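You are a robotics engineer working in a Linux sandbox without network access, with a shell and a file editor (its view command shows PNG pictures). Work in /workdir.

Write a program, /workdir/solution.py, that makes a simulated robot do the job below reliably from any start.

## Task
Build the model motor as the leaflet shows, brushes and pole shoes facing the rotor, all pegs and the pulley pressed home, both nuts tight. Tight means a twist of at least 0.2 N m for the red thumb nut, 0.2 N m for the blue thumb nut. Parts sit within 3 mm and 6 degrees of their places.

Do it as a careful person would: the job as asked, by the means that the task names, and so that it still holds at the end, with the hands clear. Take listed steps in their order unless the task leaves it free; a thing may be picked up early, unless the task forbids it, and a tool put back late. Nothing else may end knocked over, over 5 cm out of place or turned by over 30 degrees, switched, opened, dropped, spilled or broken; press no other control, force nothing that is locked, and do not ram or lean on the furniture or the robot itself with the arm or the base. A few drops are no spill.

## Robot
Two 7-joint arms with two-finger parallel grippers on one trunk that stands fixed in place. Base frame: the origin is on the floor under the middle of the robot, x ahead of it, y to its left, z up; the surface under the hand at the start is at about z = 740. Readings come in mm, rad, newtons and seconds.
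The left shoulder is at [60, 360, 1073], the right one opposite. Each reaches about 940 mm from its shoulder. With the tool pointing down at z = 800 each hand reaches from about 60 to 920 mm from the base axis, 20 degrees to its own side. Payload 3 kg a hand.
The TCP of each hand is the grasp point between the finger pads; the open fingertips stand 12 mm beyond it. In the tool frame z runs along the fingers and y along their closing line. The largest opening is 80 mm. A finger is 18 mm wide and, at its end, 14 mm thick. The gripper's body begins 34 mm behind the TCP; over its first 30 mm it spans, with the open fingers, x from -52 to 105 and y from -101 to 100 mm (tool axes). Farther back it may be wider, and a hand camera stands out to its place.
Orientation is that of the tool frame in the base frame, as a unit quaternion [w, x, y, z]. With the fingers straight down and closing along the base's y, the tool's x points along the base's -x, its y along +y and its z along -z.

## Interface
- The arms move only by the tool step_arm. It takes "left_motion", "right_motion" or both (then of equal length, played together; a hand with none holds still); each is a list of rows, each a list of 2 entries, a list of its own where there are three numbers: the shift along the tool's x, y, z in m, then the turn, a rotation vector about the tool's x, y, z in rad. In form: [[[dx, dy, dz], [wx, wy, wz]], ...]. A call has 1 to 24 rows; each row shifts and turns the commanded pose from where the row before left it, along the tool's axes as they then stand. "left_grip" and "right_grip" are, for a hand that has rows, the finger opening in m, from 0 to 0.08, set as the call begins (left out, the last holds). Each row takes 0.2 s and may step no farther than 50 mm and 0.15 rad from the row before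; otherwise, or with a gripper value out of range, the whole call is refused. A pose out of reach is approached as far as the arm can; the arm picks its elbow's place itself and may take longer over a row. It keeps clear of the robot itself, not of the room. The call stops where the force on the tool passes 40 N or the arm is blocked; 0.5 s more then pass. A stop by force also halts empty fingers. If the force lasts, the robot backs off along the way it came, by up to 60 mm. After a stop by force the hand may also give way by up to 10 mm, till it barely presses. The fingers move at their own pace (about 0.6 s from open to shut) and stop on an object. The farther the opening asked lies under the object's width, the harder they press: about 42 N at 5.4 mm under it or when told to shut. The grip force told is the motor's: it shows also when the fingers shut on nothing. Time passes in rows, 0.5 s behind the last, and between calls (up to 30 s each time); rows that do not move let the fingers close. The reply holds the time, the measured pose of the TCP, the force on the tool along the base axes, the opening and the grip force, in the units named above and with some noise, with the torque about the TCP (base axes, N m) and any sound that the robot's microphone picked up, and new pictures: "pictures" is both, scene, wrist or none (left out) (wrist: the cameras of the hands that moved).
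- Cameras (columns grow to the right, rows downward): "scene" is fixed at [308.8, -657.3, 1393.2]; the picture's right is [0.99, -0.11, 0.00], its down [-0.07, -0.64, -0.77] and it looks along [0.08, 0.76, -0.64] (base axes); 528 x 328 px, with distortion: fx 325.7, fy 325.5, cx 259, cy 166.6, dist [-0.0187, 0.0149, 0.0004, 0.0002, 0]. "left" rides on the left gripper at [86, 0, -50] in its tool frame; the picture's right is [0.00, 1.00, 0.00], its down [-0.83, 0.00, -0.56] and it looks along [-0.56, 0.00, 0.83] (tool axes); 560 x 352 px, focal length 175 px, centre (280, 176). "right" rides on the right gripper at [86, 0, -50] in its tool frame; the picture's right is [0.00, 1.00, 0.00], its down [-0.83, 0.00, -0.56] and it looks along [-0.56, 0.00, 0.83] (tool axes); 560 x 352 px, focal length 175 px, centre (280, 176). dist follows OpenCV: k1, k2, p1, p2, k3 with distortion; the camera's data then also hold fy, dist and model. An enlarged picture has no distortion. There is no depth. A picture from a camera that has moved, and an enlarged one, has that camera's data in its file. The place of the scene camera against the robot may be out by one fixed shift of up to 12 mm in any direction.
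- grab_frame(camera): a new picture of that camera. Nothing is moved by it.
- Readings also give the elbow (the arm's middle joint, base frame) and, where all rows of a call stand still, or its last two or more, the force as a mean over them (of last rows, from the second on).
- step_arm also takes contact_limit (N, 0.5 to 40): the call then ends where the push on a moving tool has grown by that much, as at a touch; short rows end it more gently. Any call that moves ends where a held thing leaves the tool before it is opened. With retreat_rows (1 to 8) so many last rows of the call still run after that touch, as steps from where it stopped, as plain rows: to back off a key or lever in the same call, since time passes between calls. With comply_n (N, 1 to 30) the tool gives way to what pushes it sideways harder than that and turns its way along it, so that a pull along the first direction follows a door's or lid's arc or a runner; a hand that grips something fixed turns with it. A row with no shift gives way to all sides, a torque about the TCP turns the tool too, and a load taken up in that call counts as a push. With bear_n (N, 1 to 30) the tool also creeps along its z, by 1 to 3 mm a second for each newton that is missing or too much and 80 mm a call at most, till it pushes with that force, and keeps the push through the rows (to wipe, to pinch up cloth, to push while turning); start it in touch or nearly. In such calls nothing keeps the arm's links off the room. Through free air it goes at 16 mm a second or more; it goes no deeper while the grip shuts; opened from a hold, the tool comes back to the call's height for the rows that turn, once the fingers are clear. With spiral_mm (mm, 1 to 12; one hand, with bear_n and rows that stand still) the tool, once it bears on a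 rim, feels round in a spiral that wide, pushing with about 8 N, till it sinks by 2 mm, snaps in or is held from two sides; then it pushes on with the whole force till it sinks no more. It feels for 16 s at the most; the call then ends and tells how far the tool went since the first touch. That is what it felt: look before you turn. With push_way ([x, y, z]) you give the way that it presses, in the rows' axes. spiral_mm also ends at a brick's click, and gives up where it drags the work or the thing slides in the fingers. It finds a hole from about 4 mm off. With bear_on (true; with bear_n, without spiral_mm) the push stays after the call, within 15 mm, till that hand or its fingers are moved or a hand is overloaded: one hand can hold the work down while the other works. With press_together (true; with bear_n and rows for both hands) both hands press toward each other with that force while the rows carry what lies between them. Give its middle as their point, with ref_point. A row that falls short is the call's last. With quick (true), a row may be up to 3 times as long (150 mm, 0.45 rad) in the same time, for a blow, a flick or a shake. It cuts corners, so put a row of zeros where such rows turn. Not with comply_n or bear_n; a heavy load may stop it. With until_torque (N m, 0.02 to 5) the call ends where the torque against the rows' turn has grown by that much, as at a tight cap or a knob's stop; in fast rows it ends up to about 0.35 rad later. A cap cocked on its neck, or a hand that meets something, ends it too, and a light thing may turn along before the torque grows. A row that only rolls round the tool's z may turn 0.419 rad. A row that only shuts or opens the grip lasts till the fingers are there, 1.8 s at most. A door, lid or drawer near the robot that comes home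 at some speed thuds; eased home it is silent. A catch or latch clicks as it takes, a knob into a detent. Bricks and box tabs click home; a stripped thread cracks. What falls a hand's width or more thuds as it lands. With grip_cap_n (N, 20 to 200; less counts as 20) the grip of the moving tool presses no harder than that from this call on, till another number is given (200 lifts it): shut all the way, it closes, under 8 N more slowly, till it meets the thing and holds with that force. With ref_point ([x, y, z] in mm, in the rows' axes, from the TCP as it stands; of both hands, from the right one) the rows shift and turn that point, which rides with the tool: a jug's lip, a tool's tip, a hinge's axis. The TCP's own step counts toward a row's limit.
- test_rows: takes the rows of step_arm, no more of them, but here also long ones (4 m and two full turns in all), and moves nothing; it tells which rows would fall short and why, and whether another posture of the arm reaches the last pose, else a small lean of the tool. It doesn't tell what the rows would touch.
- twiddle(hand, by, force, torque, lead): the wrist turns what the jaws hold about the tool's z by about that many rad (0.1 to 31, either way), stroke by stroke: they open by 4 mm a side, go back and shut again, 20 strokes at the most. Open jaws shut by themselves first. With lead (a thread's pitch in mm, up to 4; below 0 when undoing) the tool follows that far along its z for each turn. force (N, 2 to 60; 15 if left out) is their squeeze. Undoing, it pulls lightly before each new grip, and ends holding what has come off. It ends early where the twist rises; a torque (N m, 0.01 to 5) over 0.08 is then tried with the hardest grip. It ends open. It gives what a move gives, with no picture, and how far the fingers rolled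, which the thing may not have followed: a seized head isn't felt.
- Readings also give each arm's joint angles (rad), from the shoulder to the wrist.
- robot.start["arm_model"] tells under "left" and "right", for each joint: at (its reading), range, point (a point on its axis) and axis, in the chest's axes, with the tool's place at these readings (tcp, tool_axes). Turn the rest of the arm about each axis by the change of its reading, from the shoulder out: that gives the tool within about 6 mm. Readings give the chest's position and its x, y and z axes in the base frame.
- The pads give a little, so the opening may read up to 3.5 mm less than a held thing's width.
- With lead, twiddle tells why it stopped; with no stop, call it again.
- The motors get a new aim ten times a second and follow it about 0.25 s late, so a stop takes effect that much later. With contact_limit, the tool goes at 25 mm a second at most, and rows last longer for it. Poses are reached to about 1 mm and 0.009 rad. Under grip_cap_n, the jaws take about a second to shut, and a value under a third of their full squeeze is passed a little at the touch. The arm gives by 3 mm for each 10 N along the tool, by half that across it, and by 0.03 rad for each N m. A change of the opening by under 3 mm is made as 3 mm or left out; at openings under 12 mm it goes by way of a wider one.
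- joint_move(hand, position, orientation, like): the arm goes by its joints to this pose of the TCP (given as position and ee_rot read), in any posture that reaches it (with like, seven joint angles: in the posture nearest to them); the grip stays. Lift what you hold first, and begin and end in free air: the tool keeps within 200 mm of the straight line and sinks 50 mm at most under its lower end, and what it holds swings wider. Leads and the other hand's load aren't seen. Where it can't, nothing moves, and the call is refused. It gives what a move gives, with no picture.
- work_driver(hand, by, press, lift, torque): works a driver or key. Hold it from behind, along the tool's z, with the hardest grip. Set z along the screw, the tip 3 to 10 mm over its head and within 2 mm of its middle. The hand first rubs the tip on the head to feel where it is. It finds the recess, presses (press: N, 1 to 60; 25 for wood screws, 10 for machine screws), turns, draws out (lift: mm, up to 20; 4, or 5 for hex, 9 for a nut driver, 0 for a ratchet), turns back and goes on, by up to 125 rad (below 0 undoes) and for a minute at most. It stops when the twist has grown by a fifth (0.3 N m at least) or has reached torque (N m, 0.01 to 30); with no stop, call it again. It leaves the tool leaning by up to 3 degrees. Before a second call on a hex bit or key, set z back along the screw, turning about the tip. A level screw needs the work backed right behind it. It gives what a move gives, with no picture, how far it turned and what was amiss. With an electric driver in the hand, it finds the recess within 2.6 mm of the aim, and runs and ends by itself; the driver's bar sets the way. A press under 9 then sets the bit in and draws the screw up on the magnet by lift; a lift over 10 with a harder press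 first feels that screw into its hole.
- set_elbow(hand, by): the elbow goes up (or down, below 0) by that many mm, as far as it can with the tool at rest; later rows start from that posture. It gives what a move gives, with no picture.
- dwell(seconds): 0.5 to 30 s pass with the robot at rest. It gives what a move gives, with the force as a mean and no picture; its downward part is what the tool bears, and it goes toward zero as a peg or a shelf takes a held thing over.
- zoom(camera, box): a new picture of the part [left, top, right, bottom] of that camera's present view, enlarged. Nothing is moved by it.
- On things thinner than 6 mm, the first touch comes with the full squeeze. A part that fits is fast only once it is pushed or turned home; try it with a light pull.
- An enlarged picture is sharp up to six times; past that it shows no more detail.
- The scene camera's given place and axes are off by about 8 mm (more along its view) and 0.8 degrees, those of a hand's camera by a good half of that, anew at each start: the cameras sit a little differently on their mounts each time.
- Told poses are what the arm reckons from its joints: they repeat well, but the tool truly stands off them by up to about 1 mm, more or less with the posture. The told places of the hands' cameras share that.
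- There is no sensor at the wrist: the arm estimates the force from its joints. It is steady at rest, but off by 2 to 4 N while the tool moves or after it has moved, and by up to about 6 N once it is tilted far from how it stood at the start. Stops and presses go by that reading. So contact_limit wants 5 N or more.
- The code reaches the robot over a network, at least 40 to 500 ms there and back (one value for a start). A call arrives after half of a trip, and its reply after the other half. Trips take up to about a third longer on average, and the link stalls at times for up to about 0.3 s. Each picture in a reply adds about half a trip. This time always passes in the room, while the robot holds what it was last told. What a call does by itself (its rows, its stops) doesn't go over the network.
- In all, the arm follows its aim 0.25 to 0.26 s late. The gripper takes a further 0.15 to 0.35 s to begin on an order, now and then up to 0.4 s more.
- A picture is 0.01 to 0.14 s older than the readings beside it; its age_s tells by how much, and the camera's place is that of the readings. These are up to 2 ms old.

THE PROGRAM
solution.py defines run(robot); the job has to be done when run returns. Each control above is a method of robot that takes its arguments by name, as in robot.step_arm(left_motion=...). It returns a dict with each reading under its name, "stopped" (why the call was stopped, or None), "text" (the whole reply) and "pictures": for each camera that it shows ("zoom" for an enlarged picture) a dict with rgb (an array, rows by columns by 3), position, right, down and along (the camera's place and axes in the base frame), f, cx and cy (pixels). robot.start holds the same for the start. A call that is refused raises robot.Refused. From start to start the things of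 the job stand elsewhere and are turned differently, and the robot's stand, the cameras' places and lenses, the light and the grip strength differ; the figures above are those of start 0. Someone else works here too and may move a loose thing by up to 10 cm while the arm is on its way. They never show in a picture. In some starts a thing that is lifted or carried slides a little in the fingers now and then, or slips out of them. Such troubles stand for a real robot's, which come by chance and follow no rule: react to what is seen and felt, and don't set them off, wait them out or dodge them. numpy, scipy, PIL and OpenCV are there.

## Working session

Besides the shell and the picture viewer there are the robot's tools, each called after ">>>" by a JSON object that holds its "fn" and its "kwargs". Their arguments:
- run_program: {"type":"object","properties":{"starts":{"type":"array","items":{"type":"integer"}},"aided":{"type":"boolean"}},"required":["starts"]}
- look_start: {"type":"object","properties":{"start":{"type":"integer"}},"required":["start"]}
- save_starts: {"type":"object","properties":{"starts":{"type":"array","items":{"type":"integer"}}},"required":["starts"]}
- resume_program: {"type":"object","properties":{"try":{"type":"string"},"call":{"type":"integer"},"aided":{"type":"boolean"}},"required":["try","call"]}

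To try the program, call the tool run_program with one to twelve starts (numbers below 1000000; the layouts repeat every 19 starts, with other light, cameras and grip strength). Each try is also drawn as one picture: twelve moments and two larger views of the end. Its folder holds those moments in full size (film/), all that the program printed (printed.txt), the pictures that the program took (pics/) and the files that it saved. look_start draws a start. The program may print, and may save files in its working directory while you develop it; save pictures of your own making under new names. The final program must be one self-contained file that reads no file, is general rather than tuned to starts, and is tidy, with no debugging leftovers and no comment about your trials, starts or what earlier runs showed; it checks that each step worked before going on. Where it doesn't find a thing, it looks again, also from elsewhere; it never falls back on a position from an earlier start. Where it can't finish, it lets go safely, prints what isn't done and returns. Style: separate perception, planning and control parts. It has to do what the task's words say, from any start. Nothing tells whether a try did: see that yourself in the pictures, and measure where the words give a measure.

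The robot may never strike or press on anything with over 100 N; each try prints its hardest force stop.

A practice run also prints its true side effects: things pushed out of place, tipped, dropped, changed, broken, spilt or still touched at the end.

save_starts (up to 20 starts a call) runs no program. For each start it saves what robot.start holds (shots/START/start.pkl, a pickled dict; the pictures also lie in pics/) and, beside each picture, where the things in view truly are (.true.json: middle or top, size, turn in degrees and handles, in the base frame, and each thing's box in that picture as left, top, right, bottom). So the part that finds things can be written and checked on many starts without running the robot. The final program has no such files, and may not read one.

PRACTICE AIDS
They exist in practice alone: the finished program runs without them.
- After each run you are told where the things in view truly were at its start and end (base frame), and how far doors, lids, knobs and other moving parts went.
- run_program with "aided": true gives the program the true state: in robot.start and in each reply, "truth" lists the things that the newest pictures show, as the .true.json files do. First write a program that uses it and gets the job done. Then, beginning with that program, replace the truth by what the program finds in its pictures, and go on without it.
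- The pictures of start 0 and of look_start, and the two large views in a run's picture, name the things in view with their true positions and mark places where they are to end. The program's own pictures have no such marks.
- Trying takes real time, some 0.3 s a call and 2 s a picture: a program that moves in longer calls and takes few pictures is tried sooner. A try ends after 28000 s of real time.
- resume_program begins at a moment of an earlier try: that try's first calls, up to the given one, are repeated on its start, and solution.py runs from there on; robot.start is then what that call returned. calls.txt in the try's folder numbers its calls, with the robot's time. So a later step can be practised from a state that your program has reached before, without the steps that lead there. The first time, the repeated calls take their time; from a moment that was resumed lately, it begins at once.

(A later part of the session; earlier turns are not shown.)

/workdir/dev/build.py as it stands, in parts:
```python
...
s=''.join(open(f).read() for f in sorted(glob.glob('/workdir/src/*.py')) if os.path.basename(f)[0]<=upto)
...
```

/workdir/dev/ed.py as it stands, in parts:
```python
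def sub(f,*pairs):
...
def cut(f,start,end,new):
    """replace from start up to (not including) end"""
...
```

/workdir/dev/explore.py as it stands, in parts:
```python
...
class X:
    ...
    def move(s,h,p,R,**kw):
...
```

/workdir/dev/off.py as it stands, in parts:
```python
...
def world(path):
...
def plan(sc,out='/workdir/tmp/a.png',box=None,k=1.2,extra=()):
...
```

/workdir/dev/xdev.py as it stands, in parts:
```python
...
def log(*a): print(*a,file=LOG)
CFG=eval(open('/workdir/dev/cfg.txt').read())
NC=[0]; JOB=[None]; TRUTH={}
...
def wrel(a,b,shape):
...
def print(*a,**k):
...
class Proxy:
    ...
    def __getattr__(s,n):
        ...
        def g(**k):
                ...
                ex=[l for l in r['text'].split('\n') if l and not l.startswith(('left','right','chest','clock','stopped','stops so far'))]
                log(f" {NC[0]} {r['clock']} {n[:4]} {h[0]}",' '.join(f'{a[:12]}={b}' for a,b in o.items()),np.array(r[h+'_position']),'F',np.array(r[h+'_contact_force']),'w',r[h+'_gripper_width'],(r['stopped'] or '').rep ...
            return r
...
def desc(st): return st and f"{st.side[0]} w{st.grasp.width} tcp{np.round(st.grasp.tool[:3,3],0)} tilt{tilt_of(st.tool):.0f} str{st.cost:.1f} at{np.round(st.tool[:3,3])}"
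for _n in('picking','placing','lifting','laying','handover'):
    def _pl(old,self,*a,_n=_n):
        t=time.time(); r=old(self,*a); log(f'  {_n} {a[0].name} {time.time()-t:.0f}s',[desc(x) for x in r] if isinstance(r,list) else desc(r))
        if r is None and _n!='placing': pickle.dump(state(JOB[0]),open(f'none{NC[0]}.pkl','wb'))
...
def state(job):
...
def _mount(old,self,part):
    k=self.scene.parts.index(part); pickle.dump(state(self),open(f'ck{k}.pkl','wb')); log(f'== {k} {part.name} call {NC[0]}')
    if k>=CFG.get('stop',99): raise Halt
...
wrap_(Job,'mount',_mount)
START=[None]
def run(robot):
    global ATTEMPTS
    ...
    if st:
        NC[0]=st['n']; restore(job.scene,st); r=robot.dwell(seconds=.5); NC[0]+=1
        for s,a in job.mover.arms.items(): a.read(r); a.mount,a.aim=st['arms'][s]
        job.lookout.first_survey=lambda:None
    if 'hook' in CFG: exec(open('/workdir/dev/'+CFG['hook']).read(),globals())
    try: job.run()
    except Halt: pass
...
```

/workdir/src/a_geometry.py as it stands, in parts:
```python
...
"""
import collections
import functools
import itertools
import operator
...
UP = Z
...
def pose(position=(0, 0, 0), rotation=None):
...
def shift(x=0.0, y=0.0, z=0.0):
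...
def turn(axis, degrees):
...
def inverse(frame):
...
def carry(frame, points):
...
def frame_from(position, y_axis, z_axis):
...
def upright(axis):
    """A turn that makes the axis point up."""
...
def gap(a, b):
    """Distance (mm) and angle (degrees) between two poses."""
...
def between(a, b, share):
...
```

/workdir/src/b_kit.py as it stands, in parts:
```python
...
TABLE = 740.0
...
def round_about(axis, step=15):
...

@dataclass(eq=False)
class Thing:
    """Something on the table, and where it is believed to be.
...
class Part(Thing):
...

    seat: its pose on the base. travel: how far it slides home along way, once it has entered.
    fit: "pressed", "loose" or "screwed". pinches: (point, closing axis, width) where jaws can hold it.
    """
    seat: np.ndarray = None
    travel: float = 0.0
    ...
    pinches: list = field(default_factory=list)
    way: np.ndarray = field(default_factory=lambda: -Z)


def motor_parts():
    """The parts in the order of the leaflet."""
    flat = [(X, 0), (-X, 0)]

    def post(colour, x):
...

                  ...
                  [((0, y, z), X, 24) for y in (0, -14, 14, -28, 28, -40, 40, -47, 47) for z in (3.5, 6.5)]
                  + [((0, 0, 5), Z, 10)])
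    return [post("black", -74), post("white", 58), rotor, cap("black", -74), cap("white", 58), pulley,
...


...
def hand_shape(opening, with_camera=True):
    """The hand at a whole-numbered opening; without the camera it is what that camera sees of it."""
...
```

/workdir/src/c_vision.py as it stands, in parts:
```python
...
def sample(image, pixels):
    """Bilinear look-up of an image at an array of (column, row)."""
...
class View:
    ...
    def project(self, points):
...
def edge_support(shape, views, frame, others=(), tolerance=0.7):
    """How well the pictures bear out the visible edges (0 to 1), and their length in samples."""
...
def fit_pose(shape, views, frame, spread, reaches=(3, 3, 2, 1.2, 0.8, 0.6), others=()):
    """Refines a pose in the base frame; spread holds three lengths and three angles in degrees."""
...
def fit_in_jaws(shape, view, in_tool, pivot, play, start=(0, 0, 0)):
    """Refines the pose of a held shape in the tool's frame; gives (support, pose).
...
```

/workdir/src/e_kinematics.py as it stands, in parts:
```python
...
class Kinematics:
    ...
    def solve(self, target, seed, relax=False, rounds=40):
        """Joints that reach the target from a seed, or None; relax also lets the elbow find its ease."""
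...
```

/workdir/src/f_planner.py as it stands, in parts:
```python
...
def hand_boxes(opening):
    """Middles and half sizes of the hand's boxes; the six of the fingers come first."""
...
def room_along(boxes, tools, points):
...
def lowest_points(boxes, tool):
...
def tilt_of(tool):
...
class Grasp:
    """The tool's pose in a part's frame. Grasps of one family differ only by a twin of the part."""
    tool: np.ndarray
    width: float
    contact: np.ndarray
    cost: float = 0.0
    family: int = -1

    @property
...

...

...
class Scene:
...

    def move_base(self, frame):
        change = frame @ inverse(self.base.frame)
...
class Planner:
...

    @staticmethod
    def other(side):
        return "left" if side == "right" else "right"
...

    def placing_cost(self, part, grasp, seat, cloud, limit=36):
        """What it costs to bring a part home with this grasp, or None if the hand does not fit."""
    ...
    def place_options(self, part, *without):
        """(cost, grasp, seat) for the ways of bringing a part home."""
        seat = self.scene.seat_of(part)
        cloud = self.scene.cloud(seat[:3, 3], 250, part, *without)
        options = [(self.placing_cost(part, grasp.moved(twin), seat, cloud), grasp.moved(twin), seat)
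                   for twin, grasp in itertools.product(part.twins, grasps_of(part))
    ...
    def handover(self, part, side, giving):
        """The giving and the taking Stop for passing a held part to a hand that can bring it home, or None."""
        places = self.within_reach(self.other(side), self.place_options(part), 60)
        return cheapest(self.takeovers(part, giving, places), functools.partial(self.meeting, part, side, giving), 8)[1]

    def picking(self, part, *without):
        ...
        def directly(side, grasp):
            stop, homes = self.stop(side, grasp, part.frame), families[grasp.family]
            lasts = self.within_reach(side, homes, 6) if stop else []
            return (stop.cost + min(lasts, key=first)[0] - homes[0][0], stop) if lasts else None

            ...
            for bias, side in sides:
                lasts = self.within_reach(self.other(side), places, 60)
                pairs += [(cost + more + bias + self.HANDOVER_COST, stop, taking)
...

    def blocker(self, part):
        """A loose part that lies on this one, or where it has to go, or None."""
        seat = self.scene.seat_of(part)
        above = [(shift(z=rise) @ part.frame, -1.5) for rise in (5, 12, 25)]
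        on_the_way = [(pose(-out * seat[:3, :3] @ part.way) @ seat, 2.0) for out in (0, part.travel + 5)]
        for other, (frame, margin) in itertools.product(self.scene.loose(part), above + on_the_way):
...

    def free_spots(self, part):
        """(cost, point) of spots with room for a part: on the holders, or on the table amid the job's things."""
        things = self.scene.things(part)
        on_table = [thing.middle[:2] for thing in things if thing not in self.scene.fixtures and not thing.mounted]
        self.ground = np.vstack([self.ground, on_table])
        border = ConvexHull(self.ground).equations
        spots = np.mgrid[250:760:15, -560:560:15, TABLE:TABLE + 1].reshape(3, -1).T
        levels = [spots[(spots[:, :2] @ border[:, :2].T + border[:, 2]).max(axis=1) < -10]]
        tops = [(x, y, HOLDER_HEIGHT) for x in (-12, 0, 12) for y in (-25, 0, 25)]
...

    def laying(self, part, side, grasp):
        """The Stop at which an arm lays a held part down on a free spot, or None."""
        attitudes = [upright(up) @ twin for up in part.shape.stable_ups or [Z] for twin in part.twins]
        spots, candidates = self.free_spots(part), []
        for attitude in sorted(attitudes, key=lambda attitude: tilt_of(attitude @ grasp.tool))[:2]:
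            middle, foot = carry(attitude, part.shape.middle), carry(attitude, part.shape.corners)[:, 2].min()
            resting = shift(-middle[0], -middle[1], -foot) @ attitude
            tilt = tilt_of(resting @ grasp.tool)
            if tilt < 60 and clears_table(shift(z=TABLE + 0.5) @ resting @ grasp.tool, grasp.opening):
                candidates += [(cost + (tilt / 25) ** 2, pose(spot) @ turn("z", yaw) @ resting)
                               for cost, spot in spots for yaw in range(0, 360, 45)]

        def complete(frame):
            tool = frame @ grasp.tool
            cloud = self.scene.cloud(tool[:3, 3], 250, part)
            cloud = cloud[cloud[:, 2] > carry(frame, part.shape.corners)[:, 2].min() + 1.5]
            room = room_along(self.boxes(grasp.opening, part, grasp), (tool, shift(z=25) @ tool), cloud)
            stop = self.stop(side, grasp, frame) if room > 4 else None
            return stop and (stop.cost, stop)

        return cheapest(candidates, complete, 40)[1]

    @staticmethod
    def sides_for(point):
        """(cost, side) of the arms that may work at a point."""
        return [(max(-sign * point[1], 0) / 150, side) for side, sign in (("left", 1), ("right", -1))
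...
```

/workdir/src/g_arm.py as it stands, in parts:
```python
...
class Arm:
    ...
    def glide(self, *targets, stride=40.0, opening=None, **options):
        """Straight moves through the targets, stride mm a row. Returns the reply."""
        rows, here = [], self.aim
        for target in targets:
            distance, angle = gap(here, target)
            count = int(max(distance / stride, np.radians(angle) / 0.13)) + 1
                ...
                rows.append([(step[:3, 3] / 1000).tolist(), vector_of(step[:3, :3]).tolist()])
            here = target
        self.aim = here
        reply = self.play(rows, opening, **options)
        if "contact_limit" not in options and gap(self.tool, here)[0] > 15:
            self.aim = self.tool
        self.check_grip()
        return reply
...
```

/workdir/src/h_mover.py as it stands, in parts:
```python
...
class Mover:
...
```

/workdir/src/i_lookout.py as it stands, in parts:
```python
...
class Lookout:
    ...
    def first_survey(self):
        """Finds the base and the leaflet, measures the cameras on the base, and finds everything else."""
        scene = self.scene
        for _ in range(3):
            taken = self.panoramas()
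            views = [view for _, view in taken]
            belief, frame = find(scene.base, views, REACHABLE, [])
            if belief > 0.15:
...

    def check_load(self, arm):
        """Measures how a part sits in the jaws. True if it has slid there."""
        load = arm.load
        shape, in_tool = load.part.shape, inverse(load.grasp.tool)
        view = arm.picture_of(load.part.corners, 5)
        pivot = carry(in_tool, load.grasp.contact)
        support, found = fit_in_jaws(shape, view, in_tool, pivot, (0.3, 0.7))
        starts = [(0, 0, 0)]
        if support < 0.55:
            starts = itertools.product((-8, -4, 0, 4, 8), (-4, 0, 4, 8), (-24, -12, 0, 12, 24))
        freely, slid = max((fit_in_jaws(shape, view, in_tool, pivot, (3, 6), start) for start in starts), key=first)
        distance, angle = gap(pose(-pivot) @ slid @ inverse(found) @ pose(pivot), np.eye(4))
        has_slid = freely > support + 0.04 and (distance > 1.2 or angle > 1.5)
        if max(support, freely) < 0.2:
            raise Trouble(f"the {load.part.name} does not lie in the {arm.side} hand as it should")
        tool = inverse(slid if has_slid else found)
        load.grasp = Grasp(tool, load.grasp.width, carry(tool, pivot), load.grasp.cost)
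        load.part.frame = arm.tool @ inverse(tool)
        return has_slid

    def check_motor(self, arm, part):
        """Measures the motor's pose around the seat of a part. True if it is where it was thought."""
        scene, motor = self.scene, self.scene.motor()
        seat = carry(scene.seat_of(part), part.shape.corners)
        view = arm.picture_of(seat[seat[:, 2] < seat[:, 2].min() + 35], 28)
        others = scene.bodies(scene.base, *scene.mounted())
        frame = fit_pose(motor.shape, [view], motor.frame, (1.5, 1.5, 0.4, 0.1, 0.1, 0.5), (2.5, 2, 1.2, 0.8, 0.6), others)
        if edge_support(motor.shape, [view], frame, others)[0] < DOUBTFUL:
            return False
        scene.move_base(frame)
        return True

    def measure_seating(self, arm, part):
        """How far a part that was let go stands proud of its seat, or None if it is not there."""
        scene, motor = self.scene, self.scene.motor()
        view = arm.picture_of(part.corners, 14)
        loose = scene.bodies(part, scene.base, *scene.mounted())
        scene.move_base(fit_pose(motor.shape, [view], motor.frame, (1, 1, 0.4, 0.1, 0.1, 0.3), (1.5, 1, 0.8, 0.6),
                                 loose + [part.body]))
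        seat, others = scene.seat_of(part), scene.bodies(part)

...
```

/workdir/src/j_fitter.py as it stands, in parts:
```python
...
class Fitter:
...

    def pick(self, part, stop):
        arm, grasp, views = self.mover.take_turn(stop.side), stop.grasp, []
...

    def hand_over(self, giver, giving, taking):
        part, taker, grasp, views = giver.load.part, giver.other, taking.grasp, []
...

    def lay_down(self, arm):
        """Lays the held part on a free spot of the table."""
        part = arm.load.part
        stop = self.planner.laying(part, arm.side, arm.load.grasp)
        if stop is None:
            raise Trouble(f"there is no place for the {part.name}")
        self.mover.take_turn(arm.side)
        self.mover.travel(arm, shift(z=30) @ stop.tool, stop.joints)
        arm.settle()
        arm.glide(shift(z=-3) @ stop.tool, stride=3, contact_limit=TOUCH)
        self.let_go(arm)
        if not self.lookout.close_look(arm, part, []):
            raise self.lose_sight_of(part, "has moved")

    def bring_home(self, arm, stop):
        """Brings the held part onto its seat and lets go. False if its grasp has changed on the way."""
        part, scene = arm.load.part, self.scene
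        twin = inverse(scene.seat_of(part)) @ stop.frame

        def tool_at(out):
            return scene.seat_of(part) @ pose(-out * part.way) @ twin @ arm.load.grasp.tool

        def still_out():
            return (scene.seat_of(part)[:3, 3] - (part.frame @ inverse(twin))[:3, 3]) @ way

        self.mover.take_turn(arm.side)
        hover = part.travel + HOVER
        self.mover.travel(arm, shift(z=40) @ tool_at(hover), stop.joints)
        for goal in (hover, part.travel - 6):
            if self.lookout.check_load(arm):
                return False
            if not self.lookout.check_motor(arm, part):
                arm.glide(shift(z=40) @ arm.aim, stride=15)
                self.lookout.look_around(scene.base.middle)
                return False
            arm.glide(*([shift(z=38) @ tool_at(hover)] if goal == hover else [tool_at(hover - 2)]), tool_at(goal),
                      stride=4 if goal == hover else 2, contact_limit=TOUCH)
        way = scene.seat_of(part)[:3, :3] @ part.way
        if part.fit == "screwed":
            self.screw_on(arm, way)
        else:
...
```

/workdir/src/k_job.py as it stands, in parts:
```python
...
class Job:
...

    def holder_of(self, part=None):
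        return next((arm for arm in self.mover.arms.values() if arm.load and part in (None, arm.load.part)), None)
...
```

View /workdir/tmp/a.png

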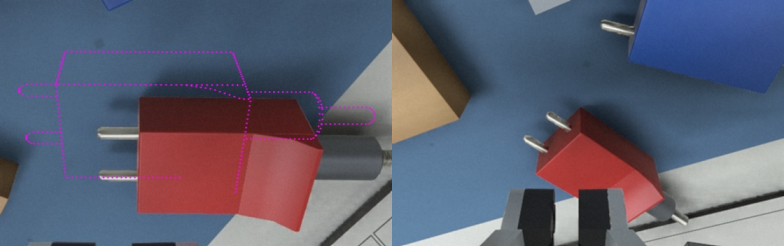

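```bash
cd /workdir/dev; python3 - <<'E'
from ed import *
sub('a_geometry.py','import collections\n','import collections\nimport contextlib\n')
sub('b_kit.py','''fit: "pressed", "loose" or "screwed". pinches: (point, closing axis, width) where jaws can hold it.
''','''fit: "pressed", "loose" or "screwed". pinches: (point, closing axis, width) where jaws can hold it.
    span: how far apart along y two fingertips can bear on it to turn it on the table.
''','''    way: np.ndarray = field(default_factory=lambda: -Z)
''','''    way: np.ndarray = field(default_factory=lambda: -Z)
    span: float = 0.0

    @property
    def goes_on_sideways(self):
        return self.way[2] == 0
''','''                  + [((0, 0, 5), Z, 10)])''','''                  + [((0, 0, 5), Z, 10)], span=56)''')
sub('f_planner.py','''    def move_base(self, frame):''','''    def standing_out(self, part):
        """How far a part that has entered its seat still stands out of it; None if it is elsewhere."""
        for twin in part.twins:
            off = inverse(self.seat_of(part)) @ part.frame @ twin
            out = -off[:3, 3] @ part.way
            if -3 < out < part.travel + 2 and gap(off, pose(-out * part.way))[0] < 3.5 and gap(off, np.eye(4))[1] < 13:
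                return out
        return None

    @contextlib.contextmanager
    def supposing(self, frames):
        """Puts things at other places (or nowhere) for the while."""
        before = {thing: thing.frame for thing in frames}
        try:
            for thing, frame in frames.items():
                thing.frame = frame
            yield
        finally:
            for thing, frame in before.items():
                thing.frame = frame

    def move_base(self, frame):''',
'''    def placing_cost(self, part, grasp, seat, cloud, limit=36):''','''    def bracing(self):
        """The Stop at which a hand holds the far post against the push on the pulley."""
        post = self.scene.parts[0]
        side = "left" if self.scene.base.frame[1, 0] < 0 else "right"
        grasp = Grasp(frame_from((0, 0, 41), Y, -Z), 48, np.array([0.0, 0.0, 37.0]))
        return self.stop(side, grasp, self.scene.seat_of(post))

    def may_place(self, part, side):
        return not part.goes_on_sideways or side != self.bracing().side

    def around_seat(self, part, *without):
        """Points on what the hand must keep off while it brings a part home."""
        cloud = self.scene.cloud(self.scene.seat_of(part)[:3, 3], 250, part, *without)
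        if part.goes_on_sideways:
            cloud = np.vstack([cloud, carry(self.bracing().tool, hand_shape(56).cloud)])
        return cloud

    def placing_cost(self, part, grasp, seat, cloud, limit=36):''',
'''        seat = self.scene.seat_of(part)
        cloud = self.scene.cloud(seat[:3, 3], 250, part, *without)
''','''        seat, cloud = self.scene.seat_of(part), self.around_seat(part, *without)
''',
'''        seat = self.scene.seat_of(part)
        cloud = self.scene.cloud(seat[:3, 3], 250, part)
        costs = [''','''        if not self.may_place(part, side):
            return None
        seat, cloud = self.scene.seat_of(part), self.around_seat(part)
        costs = [''',
'''        places = self.within_reach(self.other(side), self.place_options(part), 60)
''','''        places = self.homes(part, self.other(side), self.place_options(part), 60)
''',
'''            stop, homes = self.stop(side, grasp, part.frame), families[grasp.family]
            lasts = self.within_reach(side, homes, 6) if stop else []
            return (stop.cost + min(lasts, key=first)[0] - homes[0][0], stop) if lasts else None''',
'''            stop, options = self.stop(side, grasp, part.frame), families[grasp.family]
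            lasts = self.homes(part, side, options, 6) if stop else []
            return (stop.cost + min(lasts, key=first)[0] - options[0][0], stop) if lasts else None''',
'''lasts = self.within_reach(self.other(side), places, 60)''','''lasts = self.homes(part, self.other(side), places, 60)''',
'''    @staticmethod
    def takeovers(''','''    def homes(self, part, side, places, each):
        return self.within_reach(side, places, each) if self.may_place(part, side) else []

    def regripping(self, part):
        """The Stop at which to take hold of a part again that stands on its seat, or None."""
        places = [(cost, grasp, part.frame) for cost, grasp, _ in self.place_options(part)]
        return min((pair for side in self.kinematics for pair in self.homes(part, side, places, 6)),
                   key=first, default=(0, None))[1]

    @staticmethod
    def takeovers(''',
'''    def free_spots(self, part):''','''    def gets_shut_in(self, part):
        """Whether no hand will get at a part once the parts before it stand on the base."""
        place = self.scene.parts.index(part)
        frames = {other: self.scene.seat_of(other) if k < place else None for k, other in enumerate(self.scene.parts)}
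        with self.scene.supposing({**frames, part: part.frame}):
            return self.lifting(part) is None

    def on_known_ground(self, points):
        """Which points lie amid the places where things have been seen to lie."""
        seen = [thing.middle[:2] for thing in self.scene.things(*self.scene.fixtures)]
        self.ground = np.unique(np.vstack([self.ground, np.round(seen)]), axis=0)
        border = ConvexHull(self.ground).equations
        return (points[..., :2] @ border[:, :2].T + border[:, 2]).max(axis=-1) < 6

    def dragging(self, part):
        """(Stop, last tool pose) for sliding a part under the fingertips to where it can be taken, or None."""
        start, outline = part.frame, part.cloud
        centre = carry(start, part.shape.skin_points.mean(axis=0))
        top = outline[np.linalg.norm(outline[:, :2] - centre[:2], axis=1) < 14, 2].max()
        cloud = self.scene.cloud(centre, 380, part)
        beside = KDTree(cloud[cloud[:, 2] > outline[:, 2].min() + 1])
        least = min(beside.query(outline[::3])[0].min() - 1, 4)
        span = part.span if abs(start[2, 2]) > 0.99 else 0.0
        presses = [frame_from((*centre[:2], top + 12), turn("z", yaw)[:3, :3] @ (start[:3, 1] if span else X), -Z)
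                   for yaw in range(0, 360, 180 if span else 30)]

        def change(share, length, way, yaw):
            return pose(centre + share * length * turn("z", way)[:3, 0]) @ turn("z", share * yaw) @ pose(-centre)

        def complete(*move):
            path = [change(share, *move) for share in np.linspace(0, 1, 3 + int(move[0] + abs(move[2])) // 10)]
            if not self.on_known_ground(carry(path[-1], centre)) or any(
                    beside.query(carry(step, outline[::3]), distance_upper_bound=5)[0].min() < least for step in path):
                return None
            with self.scene.supposing({part: change(0.8, *move) @ start}):
                if self.lifting(part) is None:
                    return None
            for tool, (_, side) in itertools.product(presses, sorted(self.sides_for(centre))):
                if room_along(hand_boxes(round(span)), [step @ tool for step in [shift(z=40), *path]], cloud) > 4:
                    stop = self.stop(side, Grasp(inverse(start) @ tool, span, np.zeros(3)), start)
                    if stop and self.kinematics[side].solve(path[-1] @ tool, stop.joints) is not None:
                        return 0.0, (stop, path[-1] @ tool)
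            return None

        moves = itertools.product((0, 20, 35, 55, 80, 110, 150), range(0, 360, 30), (0, 45, -45, 80, -80) if span else (0,))
        return cheapest([(length / 30 + abs(yaw) / 60, length, way, yaw) for length, way, yaw in moves
                         if length or (yaw and not way)], complete, 60)[1]

    def free_spots(self, part):''',
'''        on_table = [thing.middle[:2] for thing in things if thing not in self.scene.fixtures and not thing.mounted]
        self.ground = np.vstack([self.ground, on_table])
        border = ConvexHull(self.ground).equations
''','',
'''[spots[(spots[:, :2] @ border[:, :2].T + border[:, 2]).max(axis=1) < -10]]''','''[spots[self.on_known_ground(spots - 20 * X)]]''')
cut('f_planner.py','    def laying(','    @staticmethod\n    def sides_for','''    def laying(self, part, side, grasp):
        """The Stop at which an arm lays a held part on a free spot, best on a face that it rests on; or None."""
        attitudes = [upright(up) @ twin for up in part.shape.stable_ups or [Z] for twin in part.twins]
        attitudes = [(0, attitude) for attitude in sorted(attitudes, key=lambda turned: tilt_of(turned @ grasp.tool))[:2]]
        spots, candidates = self.free_spots(part), []
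        for worry, attitude in attitudes + [(12, pose(rotation=part.frame[:3, :3]))]:
            middle, foot = carry(attitude, part.shape.middle), carry(attitude, part.shape.corners)[:, 2].min()
            hand = lowest_points(hand_boxes(grasp.opening), attitude @ grasp.tool).min() - 0.5
            resting = shift(-middle[0], -middle[1], -min(foot, hand)) @ attitude
            worry += (tilt_of(resting @ grasp.tool) / 25) ** 2 + max(foot - hand, 0)
            candidates += [(cost + worry, pose(spot) @ turn("z", yaw) @ resting)
                           for cost, spot in spots for yaw in range(0, 360, 45)]
        finished = [carry(self.scene.seat_of(other), other.shape.cloud[::3]) for other in self.scene.parts]

        def complete(frame):
            tool = frame @ grasp.tool
            cloud = np.vstack([self.scene.cloud(tool[:3, 3], 250, part), *finished])
            cloud = cloud[cloud[:, 2] > carry(frame, part.shape.corners)[:, 2].min() + 1.5]
            room = room_along(self.boxes(grasp.opening, part, grasp), (tool, shift(z=25) @ tool), cloud)
            stop = self.stop(side, grasp, frame) if room > 4 else None
            return stop and (stop.cost, stop)

        return cheapest(candidates, complete, 40)[1]

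''')
sub('g_arm.py','''    width: float


class Arm''','''    width: float
    in_doubt: bool = False


class Arm''',
'''        rows, here = [], self.aim
        for target in targets:
''','''        rows, here, passed = [], self.aim, [self.aim]
        for target in targets:
''',
'''            here = target
        self.aim = here
        reply = self.play(rows, opening, **options)
        if "contact_limit" not in options and gap(self.tool, here)[0] > 15:
            self.aim = self.tool
''','''            passed += [between(here, target, share) for share in np.linspace(0, 1, int(distance * 4) + 2)
                       if "contact_limit" in options]
            here = target
        self.aim = here
        reply = self.play(rows, opening, **options)
        if reply["stopped"] and "row's line" in reply["stopped"]:
            self.aim = min(passed, key=lambda place: gap(place, self.tool)[0])
        elif "bear_n" in options:
            self.aim = self.tool
''')
cut('i_lookout.py','    def check_load(','    def measure_seating','''    def check_load(self, arm):
        """Measures how a part sits in the jaws. True if that is not as it was thought."""
        load, part = arm.load, arm.load.part
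        in_tool = inverse(load.grasp.tool)
        pivot = carry(in_tool, load.grasp.contact)
        view = arm.picture_of(part.corners, 5)
        support, found = fit_in_jaws(part.shape, view, in_tool, pivot, (0.3, 0.7))
        freely, slid = fit_in_jaws(part.shape, view, in_tool, pivot, (3, 6))
        if max(support, freely) < 0.6:
            view = arm.picture_of(part.corners, 25)
            support = fit_in_jaws(part.shape, view, found, pivot, (0.3, 0.7))[0]
            for angles in ((0, -10, 10, -20, 20), range(30, 340, 15)):
                starts = itertools.product((-6, 0, 6), (-6, 0, 6, 12), angles if max(support, freely) < 0.6 else ())
                freely, slid = max([(freely, slid)] + [fit_in_jaws(part.shape, view, in_tool, pivot, (3, 6), start)
                                                       for start in starts], key=first)
        load.in_doubt = max(support, freely) < 0.35
        distance, angle = gap(pose(-pivot) @ slid @ inverse(found) @ pose(pivot), np.eye(4))
        has_slid = freely > support + 0.04 and (distance > 1.2 or angle > 1.5)
        in_tool = slid if has_slid else found
        reversed_ = part.name == "pulley" and not bore_is_as_thought(view, view.tool @ in_tool)
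        tool = inverse(in_tool @ turn("z", 180 * reversed_))
        if not load.in_doubt:
            load.grasp = Grasp(tool, load.grasp.width, carry(tool, pivot), load.grasp.cost)
            part.frame = arm.tool @ inverse(tool)
        return has_slid or reversed_ or load.in_doubt

    def refit_motor(self, view, others):
        """Fits the motor to a close view, more widely if it has been shoved. True if it fits."""
        motor = self.scene.motor()

        def fitted(start, spread, reaches):
            frame = fit_pose(motor.shape, [view], start, spread, reaches, others)
            return edge_support(motor.shape, [view], frame, others)[0], frame

        best = fitted(motor.frame, (1.5, 1.5, 0.4, 0.1, 0.1, 0.5), (2.5, 2, 1.2, 0.8, 0.6))
        for offset in ((0, 0), (-5, 0), (5, 0), (-10, 0), (0, -5), (0, 5)):
            if best[0] < 0.55:
                best = max(best, fitted(motor.frame @ shift(*offset), (4, 4, 0.4, 0.1, 0.1, 2), (4, 3, 2, 1.2, 0.8)), key=first)
        if best[0] > DOUBTFUL:
            self.scene.move_base(best[1])
        return best[0] > DOUBTFUL

    def check_motor(self, arm, part):
        """Measures the motor's pose around the seat of a part. True if it is about where it was thought."""
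        scene = self.scene
        seat = carry(scene.seat_of(part), part.shape.corners)
        view = arm.picture_of(seat[seat[:, 2] < seat[:, 2].min() + 35], 28)
        return self.refit_motor(view, scene.bodies(scene.base, *scene.mounted()))

''')
sub('i_lookout.py','''        scene, motor = self.scene, self.scene.motor()
        view = arm.picture_of(part.corners, 14)
        loose = scene.bodies(part, scene.base, *scene.mounted())
        scene.move_base(fit_pose(motor.shape, [view], motor.frame, (1, 1, 0.4, 0.1, 0.1, 0.3), (1.5, 1, 0.8, 0.6),
                                 loose + [part.body]))
''','''        scene = self.scene
        view = arm.picture_of(part.corners, 16)
        if not self.refit_motor(view, scene.bodies(scene.base, *scene.mounted())):
            return None
''')
open('/workdir/src/c_vision.py','a').write('''

def bore_is_as_thought(view, frame):
    """Whether the pulley's face in view is bored or plain as its pose says; the bore shows dark."""
    face = np.sign(carry(inverse(frame), view.camera[:3, 3])[0])
    around = np.array([twin[:3, 1] for twin in round_about("x")])
    middle, rim = (sample(view.smooth, view.project(carry(frame, 8 * face * X + np.vstack([r * around for r in radii]))))
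                   .sum(axis=-1) for radii in ((1, 2, 3), (8, 11)))
    return (middle.mean() < 0.75 * np.median(rim)) == (face < 0)
''')
cut('j_fitter.py','    def pick(','    def hand_over(','''    def approach(self, part, stop, opening):
        """Brings a hand to 40 mm short of a grasp, looking at the part twice on the way."""
        arm, views = self.mover.take_turn(stop.side), []
        self.mover.travel(arm, stop.tool @ shift(z=-85), stop.joints, opening)
        if not self.lookout.close_look(arm, part, views):
            raise self.lose_sight_of(part, "is not where it was seen")
        self.mover.expect_free(arm, arm.glide(part.frame @ stop.grasp.tool @ shift(z=-40), stride=20))
        if not self.lookout.close_look(arm, part, views):
            raise self.lose_sight_of(part, "has moved")
        return arm

    @staticmethod
    def reach_in(arm, tool, opening=None):
        """Feels its way to a grasp; draws back and gives False if something is in the way."""
        start = arm.aim
        arm.glide(tool @ shift(z=-16), tool, stride=5, opening=opening, contact_limit=TOUCH)
        if gap(arm.tool, tool)[0] > 3:
            arm.glide(start, stride=15)
            return False
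        return True

    def grip(self, part, stop):
        grasp = stop.grasp
        arm = self.approach(part, stop, grasp.opening)
        tool = part.frame @ grasp.tool
        tool = shift(z=max(TABLE + 1.2 - lowest_points(hand_boxes(grasp.opening), tool).min(), 0)) @ tool
        if not self.reach_in(arm, tool) or not self.close_on(arm, part, grasp):
            raise self.lose_sight_of(part, "could not be gripped as planned")
        return arm

    def pick(self, part, stop):
        arm = self.grip(part, stop)
        start = arm.aim
        if arm.glide(shift(z=12) @ start, stride=4, contact_limit=16)["stopped"]:
            arm.glide(start, stride=4, contact_limit=16)
            self.let_go(arm)
            raise self.lose_sight_of(part, "is caught on something")
        self.mover.expect_free(arm, arm.glide(shift(z=45) @ start, stride=10))
        self.lookout.check_load(arm)
        return arm

    def drag(self, part, stop, end):
        """Slides a part over the table under the fingertips."""
        change = end @ inverse(stop.tool)
        arm = self.approach(part, stop, stop.grasp.width)
        tool = part.frame @ stop.grasp.tool
        arm.glide(shift(z=8) @ tool, shift(z=-4) @ tool, stride=4, contact_limit=TOUCH)
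        arm.bear(-UP, 10, 2)
        arm.glide(change @ arm.aim, stride=6, bear_n=10)
        arm.glide(shift(z=50) @ arm.aim, stride=15)
        part.frame = change @ part.frame
        if not self.lookout.close_look(arm, part, []):
            self.lose_sight_of(part, "has not followed the fingers")

''')
cut('j_fitter.py','    def lay_down(',None,'''    def lay_down(self, arm):
        """Lays the held part on a free spot."""
        part = arm.load.part
        stop = self.planner.laying(part, arm.side, arm.load.grasp)
        if stop is None:
            raise Trouble(f"there is no place for the {part.name}")
        self.mover.take_turn(arm.side)
        self.mover.travel(arm, shift(z=70) @ stop.tool, stop.joints)
        arm.glide(shift(z=15) @ stop.tool, stride=5, contact_limit=TOUCH)["stopped"] or arm.glide(
            shift(z=-3) @ stop.tool, stride=2.5, contact_limit=TOUCH)
        self.let_go(arm)
        if not self.lookout.close_look(arm, part, []):
            self.lose_sight_of(part, "has moved")

    @contextlib.contextmanager
    def braced_for(self, part):
        """Has the other hand hold the motor while a part is pushed on sideways."""
        if not part.goes_on_sideways:
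            yield
            return
        stop, post = self.planner.bracing(), self.scene.parts[0]
        arm = self.mover.arms[stop.side]
        self.mover.travel(arm, stop.tool @ shift(z=-50), stop.joints, stop.grasp.opening)
        if not self.lookout.check_motor(arm, post) or not self.reach_in(arm, self.planner.bracing().tool):
            raise Trouble("the motor cannot be held")
        try:
            arm.set_opening(0)
            if abs(arm.width - stop.grasp.width) > 4:
                raise Trouble("the motor was not gripped")
            yield
        finally:
            arm.set_opening(stop.grasp.opening + 6)
            arm.glide(arm.aim @ shift(z=-60), stride=15)

    def bring_home(self, arm, stop):
        """Brings the held part onto its seat and lets go. False if things have shifted and it needs a new plan."""
        part, scene = arm.load.part, self.scene
        twin = inverse(scene.seat_of(part)) @ stop.frame

        def tool_at(out):
            return scene.seat_of(part) @ pose(-out * part.way) @ twin @ arm.load.grasp.tool

        def all_in_place():
            if self.lookout.check_load(arm):
                return False
            if self.lookout.check_motor(arm, part):
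                return True
            arm.glide(shift(z=40) @ arm.aim, stride=15)
            raise Displaced("the motor is not where it was seen")

        hover = part.travel + HOVER
        self.mover.take_turn(arm.side)
        self.mover.travel(arm, shift(z=40) @ tool_at(hover), stop.joints)
        if not all_in_place():
            return False
        with self.braced_for(part):
            arm.glide(shift(z=38) @ tool_at(hover), tool_at(hover), stride=5, contact_limit=TOUCH)
            if not all_in_place():
                return False
            if part.fit == "screwed":
                arm.glide(tool_at(hover - 2), tool_at(part.travel - 4), stride=1.5, contact_limit=TOUCH - 1)
            else:
                self.enter(arm, tool_at(hover - 2), tool_at(0))
            self.finish(arm, tool_at(0))
        return True

    def enter(self, arm, start, home):
        """Starts a part into its seat, feeling round for it if it stands on the rim."""
        part = arm.load.part
        way = self.scene.seat_of(part)[:3, :3] @ part.way

        def depth():
            return part.travel - (home[:3, 3] - arm.tool[:3, 3]) @ way

        arm.glide(start, pose((7 - part.travel) * way) @ home, stride=2, contact_limit=14 if part.fit == "pressed" else TOUCH)
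        if depth() < 2.2:
            arm.bear(way, 15 if part.fit == "pressed" else 8, spiral_mm=4)
        if depth() < 2.2:
            arm.glide(start, shift(z=30) @ start, stride=6)
            raise Trouble(f"the {part.name} does not go in")

    def finish(self, arm, home):
        """Takes a part that has entered the rest of the way, as its fit asks, and lets go of it."""
        part = arm.load.part
        way = self.scene.seat_of(part)[:3, :3] @ part.way
        home = pose(((home[:3, 3] - arm.aim[:3, 3]) @ way) * way) @ arm.aim
        if part.fit == "loose":
            arm.glide(pose(3 * way) @ home, stride=2.5, contact_limit=TOUCH + 2)
        elif part.fit == "pressed":
            self.press(arm, home, way, 1.4 if part.goes_on_sideways else 1.0)
        else:
            self.screw(arm, way)
        self.let_go(arm, 40)

    @staticmethod
    def press(arm, home, way, give):
        """Presses ever harder till the part snaps home; the arm's own spring turns overshoot into force."""
        for overshoot, stride in ((7, 1.5), (11, 1.5), (15, 1.5), (17, 4), (20, 6)):
            if "snap" in arm.glide(pose(give * overshoot * way) @ home, stride=stride)["text"]:
                break
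        arm.glide(pose(((arm.tool[:3, 3] - home[:3, 3]) @ way) * way) @ home, stride=3)

    def screw(self, arm, way):
        arm.bear(way, 5)
        for _ in range(3):
            reply = arm.call("twiddle", hand=arm.side, by=31, force=15, torque=0.35, lead=1.0)
            arm.aim = arm.tool
            if "tight" in reply["text"]:
                break

    def finish_again(self, part):
        """Takes hold of a part that is not yet home on its seat, and finishes it."""
        out = self.scene.standing_out(part)
        part.frame = self.scene.seat_of(part) @ pose(-out * part.way)
        stop = self.planner.regripping(part)
        if stop is None:
            raise Trouble(f"no hand can get at the {part.name}")
        arm = self.grip(part, stop)
        with self.braced_for(part):
            self.finish(arm, self.scene.seat_of(part) @ stop.grasp.tool)
        return arm
''')
sub('g_arm.py','''@dataclass
class Load:''','''class Displaced(Trouble):
    """The motor has to be looked for again."""


@dataclass
class Load:''')
cut('k_job.py','    def holder_of(',None,'''    def loaded_arm(self):
        return next((arm for arm in self.mover.arms.values() if arm.load), None)

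    def put_aside(self, part):
        """Lays a part elsewhere or, if no hand can take it where it lies, does something about that."""
        blocker = self.planner.blocker(part, False)
        stop = None if blocker else self.planner.lifting(part)
        drag = None if blocker or stop else self.planner.dragging(part)
        if stop:
            self.fitter.lay_down(self.fitter.pick(part, stop))
        elif drag:
            self.fitter.drag(part, *drag)
        else:
            other = blocker or self.planner.hindrance(part)
            stop = other and self.planner.lifting(other)
            if stop is None:
                raise Trouble(f"no hand can take the {part.name}")
            self.fitter.lay_down(self.fitter.pick(other, stop))

    def get_ready(self, part=None):
        """Empties the hands of anything but the part, and makes sure of the base's place."""
        self.lookout.locate(self.scene.base)
        arm = self.loaded_arm()
        if arm and arm.load.part is not part:
            self.fitter.lay_down(arm)

    def clear_ground(self):
        """Moves the parts that the growing motor would shut in."""
        for part in self.scene.parts:
            for _ in range(4):
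                try:
                    self.get_ready()
                    self.lookout.locate(part)
                    if not self.planner.gets_shut_in(part):
                        break
                    self.put_aside(part)
                except Trouble as trouble:
                    print(trouble)

    def fetch(self, part):
        """Clears the way for a part and picks it up."""
        for _ in range(5):
            self.lookout.locate(part)
            blocker = self.planner.blocker(part)
            stop = None if blocker else self.planner.picking(part)
            if stop:
                return self.fitter.pick(part, stop)
            self.put_aside(blocker or self.planner.hindrance(part) or part)
        raise Trouble(f"the way for the {part.name} is not clear")

    def deliver(self, arm):
        """Brings a held part home, by way of the other hand if need be."""
        part = arm.load.part
        for _ in range(7):
            if arm.load.in_doubt:
                break
            stop = self.planner.placing(part, arm.side, arm.load.grasp)
            stops = None if stop else self.planner.handover(part, arm.side, arm.load.grasp)
            if stop:
                if self.fitter.bring_home(arm, stop):
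                    return arm
            elif stops:
                arm = self.fitter.hand_over(arm, *stops)
            else:
                break
        self.fitter.lay_down(arm)
        raise Trouble(f"the {part.name} has to be taken afresh")

    def attempt(self, part):
        """One go at a part from whatever state it is in. True if it is home."""
        self.get_ready(part)
        arm = self.loaded_arm()
        if arm is None:
            self.lookout.locate(part)
        if arm is None and self.scene.standing_out(part) is not None:
            arm = self.fitter.finish_again(part)
        else:
            arm = self.deliver(arm or self.fetch(part))
        proud = self.lookout.measure_seating(arm, part)
        if proud is None:
            raise self.fitter.lose_sight_of(part, "is not on its seat")
        return proud < 1.5

    def mount(self, part):
        for _ in range(ATTEMPTS):
            try:
                part.mounted = self.attempt(part)
            except Displaced as trouble:
                print(trouble)
                self.lookout.look_around(self.scene.base.middle)
            except Trouble as trouble:
                print(trouble)
            if part.mounted:
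                return True
        return False

    def run(self):
        self.lookout.first_survey()
        self.clear_ground()
        for part in self.scene.parts:
            if not part.mounted and not self.mount(part):
                break
        for arm in self.mover.arms.values():
            self.mover.park(arm)


def run(robot):
    Job(robot).run()
''')
sub('f_planner.py','''    def blocker(self, part):
        """A loose part that lies on this one, or where it has to go, or None."""''','''    def blocker(self, part, at_seat=True):
        """A loose part that lies on this one or, with at_seat, where it has to go; or None."""''',
'''for out in (0, part.travel + 5)]''','''for out in (0, part.travel + 5) if at_seat]''')
sub('/workdir/dev/xdev.py',"('picking','placing','lifting','laying','handover')","('picking','placing','laying','handover','dragging','regripping')",
"if isinstance(r,list) else desc(r))","if isinstance(r,list) else (desc(r[0]),wrel(r[0].tool,r[1],a[0].shape)) if isinstance(r,tuple) else desc(r))",
"        job.lookout.first_survey=lambda:None\n","        job.lookout.first_survey=lambda:None\n        if not CFG.get('clear'): job.clear_ground=lambda:None\n",
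"""[:130],*[e[:400]""",""".replace('the force on the tool changed by as much as was asked; the commanded pose now lies on the row','TOUCH@@').split('@@')[0][:130],*[e[:400]""",
"START=[None]\n","def _cg(old,self):\n    pickle.dump(state(self),open('ck_s.pkl','wb')); log(f'== surveyed call {NC[0]}')\n    if CFG.get('stop')==-1: raise Halt\n    return old(self)\nwrap_(Job,'clear_ground',_cg)\nSTART=[None]\n",
"    k=self.scene.parts.index(part); pickle","    k=self.scene.parts.index(part); pickle",
"if st:\n        NC[0]=st['n']","if st:\n        NC[0]=CFG.get('call',st['n'])")
E
python3 - <<'E'
from off import *
sc,pl=world('012_start0/ck0')
t=time.time(); print([p.name for p in sc.parts if pl.gets_shut_in(p)],time.time()-t)
p=sc.parts[12]; d=pl.dragging(p); print(desc(d[0]),d[1][:3,3]-d[0].tool[:3,3],gap(d[1],d[0].tool),time.time()-t)
p=sc.parts[9]; s=pl.lifting(p); l=pl.laying(p,s.side,s.grasp); print(desc(s),desc(l),l.frame[:3,3],desc(pl.bracing()))
for p in sc.parts[:5]: p.mounted=True; p.frame=sc.seat_of(p)
print(desc(pl.picking(sc.parts[5])))
E
cd ..; echo "dict(attempts=2,keep=1,clear=1,resume='012_start0/ck0')" > dev/cfg.txt; python3 dev/build.py z xdev.py
```

```text
['blue pole shoe', 'bridge'] 9.608694791793823
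l w56 tcp[ 0. -1. 22.] tilt0 str0.0 [-30.31  17.5    0.  ] (np.float64(35.00000000000002), np.float64(0.0)) 11.132856607437134
l w15.8 tcp[ 0. -4. 72.] tilt8 str0.0 l w15.8 tcp[ 0. -4. 72.] tilt9 str0.0 [ 531.75 -111.27  770.91] l w48 tcp[ 0.  0. 41.] tilt0 str0.0
r w34 tcp[0. 0. 4.] tilt0 str0.0
2593 lines
```

```bash
cd /workdir; ls src dev; wc -l src/*; cat dev/cfg.txt
```

```text
dev:
build.py
cal1.py
cal2.py
cal3.py
cfg.txt
common.py
dbg.py
det.py
dims.py
ed.py
explore.py
h1.py
kin.py
lg
off.py
pl.py
quiet.md
sv.py
tile.py
truth.py
x1.py
x2.py
xdev.py
xlib.py

src:
a_geometry.py
b_kit.py
c_vision.py
d_search.py
e_kinematics.py
f_planner.py
g_arm.py
h_mover.py
i_lookout.py
j_fitter.py
k_job.py
   241 src/a_geometry.py
   256 src/b_kit.py
   202 src/c_vision.py
   289 src/d_search.py
    77 src/e_kinematics.py
   552 src/f_planner.py
   167 src/g_arm.py
    62 src/h_mover.py
   266 src/i_lookout.py
   238 src/j_fitter.py
   127 src/k_job.py
  2477 total
dict(attempts=2,keep=1,clear=1,resume='012_start0/ck0')
```

>>> {"fn": "resume_program", "kwargs": {"try": "012_start0", "call": 90}}

```text
start 0: the program ran to its end; ended at 873 s after 445 calls; force stops 4, the hardest at 43 N; side effects: none; picture: runs/017_start0/film.png
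truly, at the start (base frame, mm): motor rotor middle [383.0, 22.0, 770.0], turned -179.0 degrees; field coil middle [411.0, 184.0, 753.0], turned -107.0 degrees; field coil middle [334.0, -107.0, 753.0], turned 161.0 degrees; steel bridge middle [667.0, 113.0, 745.0], turned -175.0 degrees; black bearing post middle [372.0, 328.0, 747.0], turned 15.0 degrees; white bearing post middle [344.0, -222.0, 747.0], turned 105.0 degrees; black bearing cap middle [308.0, 90.0, 747.0], turned 36.0 degrees; white bearing cap middle [416.0, -135.0, 747.0], turned -151.0 degrees; orange pulley middle [450.0, -249.0, 762.0], turned -173.0 degrees; yellow brush holder middle [475.0, 409.0, 747.0], turned 35.0 degrees; green brush holder middle [302.0, -34.0, 747.0], turned -156.0 degrees; red pole shoe middle [639.0, -42.0, 755.0], turned 118.0 degrees; blue pole shoe middle [600.0, 28.0, 753.0], turned 161.0 degrees; red thumb nut middle [347.0, 161.0, 747.0], turned -115.0 degrees; blue thumb nut middle [467.0, -314.0, 747.0], turned -96.0 degrees; motor parts holder middle [525.0, -155.0, 750.0], turned -90.0 degrees
truly, at the end (base frame, mm): motor rotor middle [501.0, 74.0, 798.0], turned -180.0 degrees; field coil middle [411.0, 184.0, 753.0], turned -107.0 degrees; field coil middle [334.0, -107.0, 753.0], turned 161.0 degrees; steel bridge middle [681.0, 202.0, 745.0], turned -176.0 degrees; black bearing post middle [500.0, 146.0, 776.0], turned 91.0 degrees; white bearing post middle [502.0, 14.0, 776.0], turned 91.0 degrees; white bearing cap middle [502.0, 14.0, 806.0], turned 91.0 degrees; orange pulley middle [400.0, -139.0, 748.0], turned -56.0 degrees; yellow brush holder middle [475.0, 409.0, 747.0], turned 35.0 degrees; green brush holder middle [302.0, -34.0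, 747.0], turned -156.0 degrees; red pole shoe middle [639.0, -42.0, 755.0], turned 118.0 degrees; blue pole shoe middle [500.0, -144.0, 773.0], turned -45.0 degrees; red thumb nut middle [347.0, 161.0, 747.0], turned -115.0 degrees; blue thumb nut middle [467.0, -314.0, 747.0], turned -96.0 degrees; yellow patch lead middle [426.0, 654.0, 742.0]; teal kit box front wall middle [500.0, -625.0, 741.0], turned to -0.0 degrees (shut 90.0, open 0.0)
truly, parts that move: teal kit box front wall turns from 90 (shut) to 0 (open) degrees: -0 at the start, -0 to -0 on the way, -0 at the end
120 the bridge has moved
127 the left arm has no free way
134 the left arm has no free way
141 the left arm has no free way
412 the pulley is not on its seat
533 the way for the pulley is not clear
```

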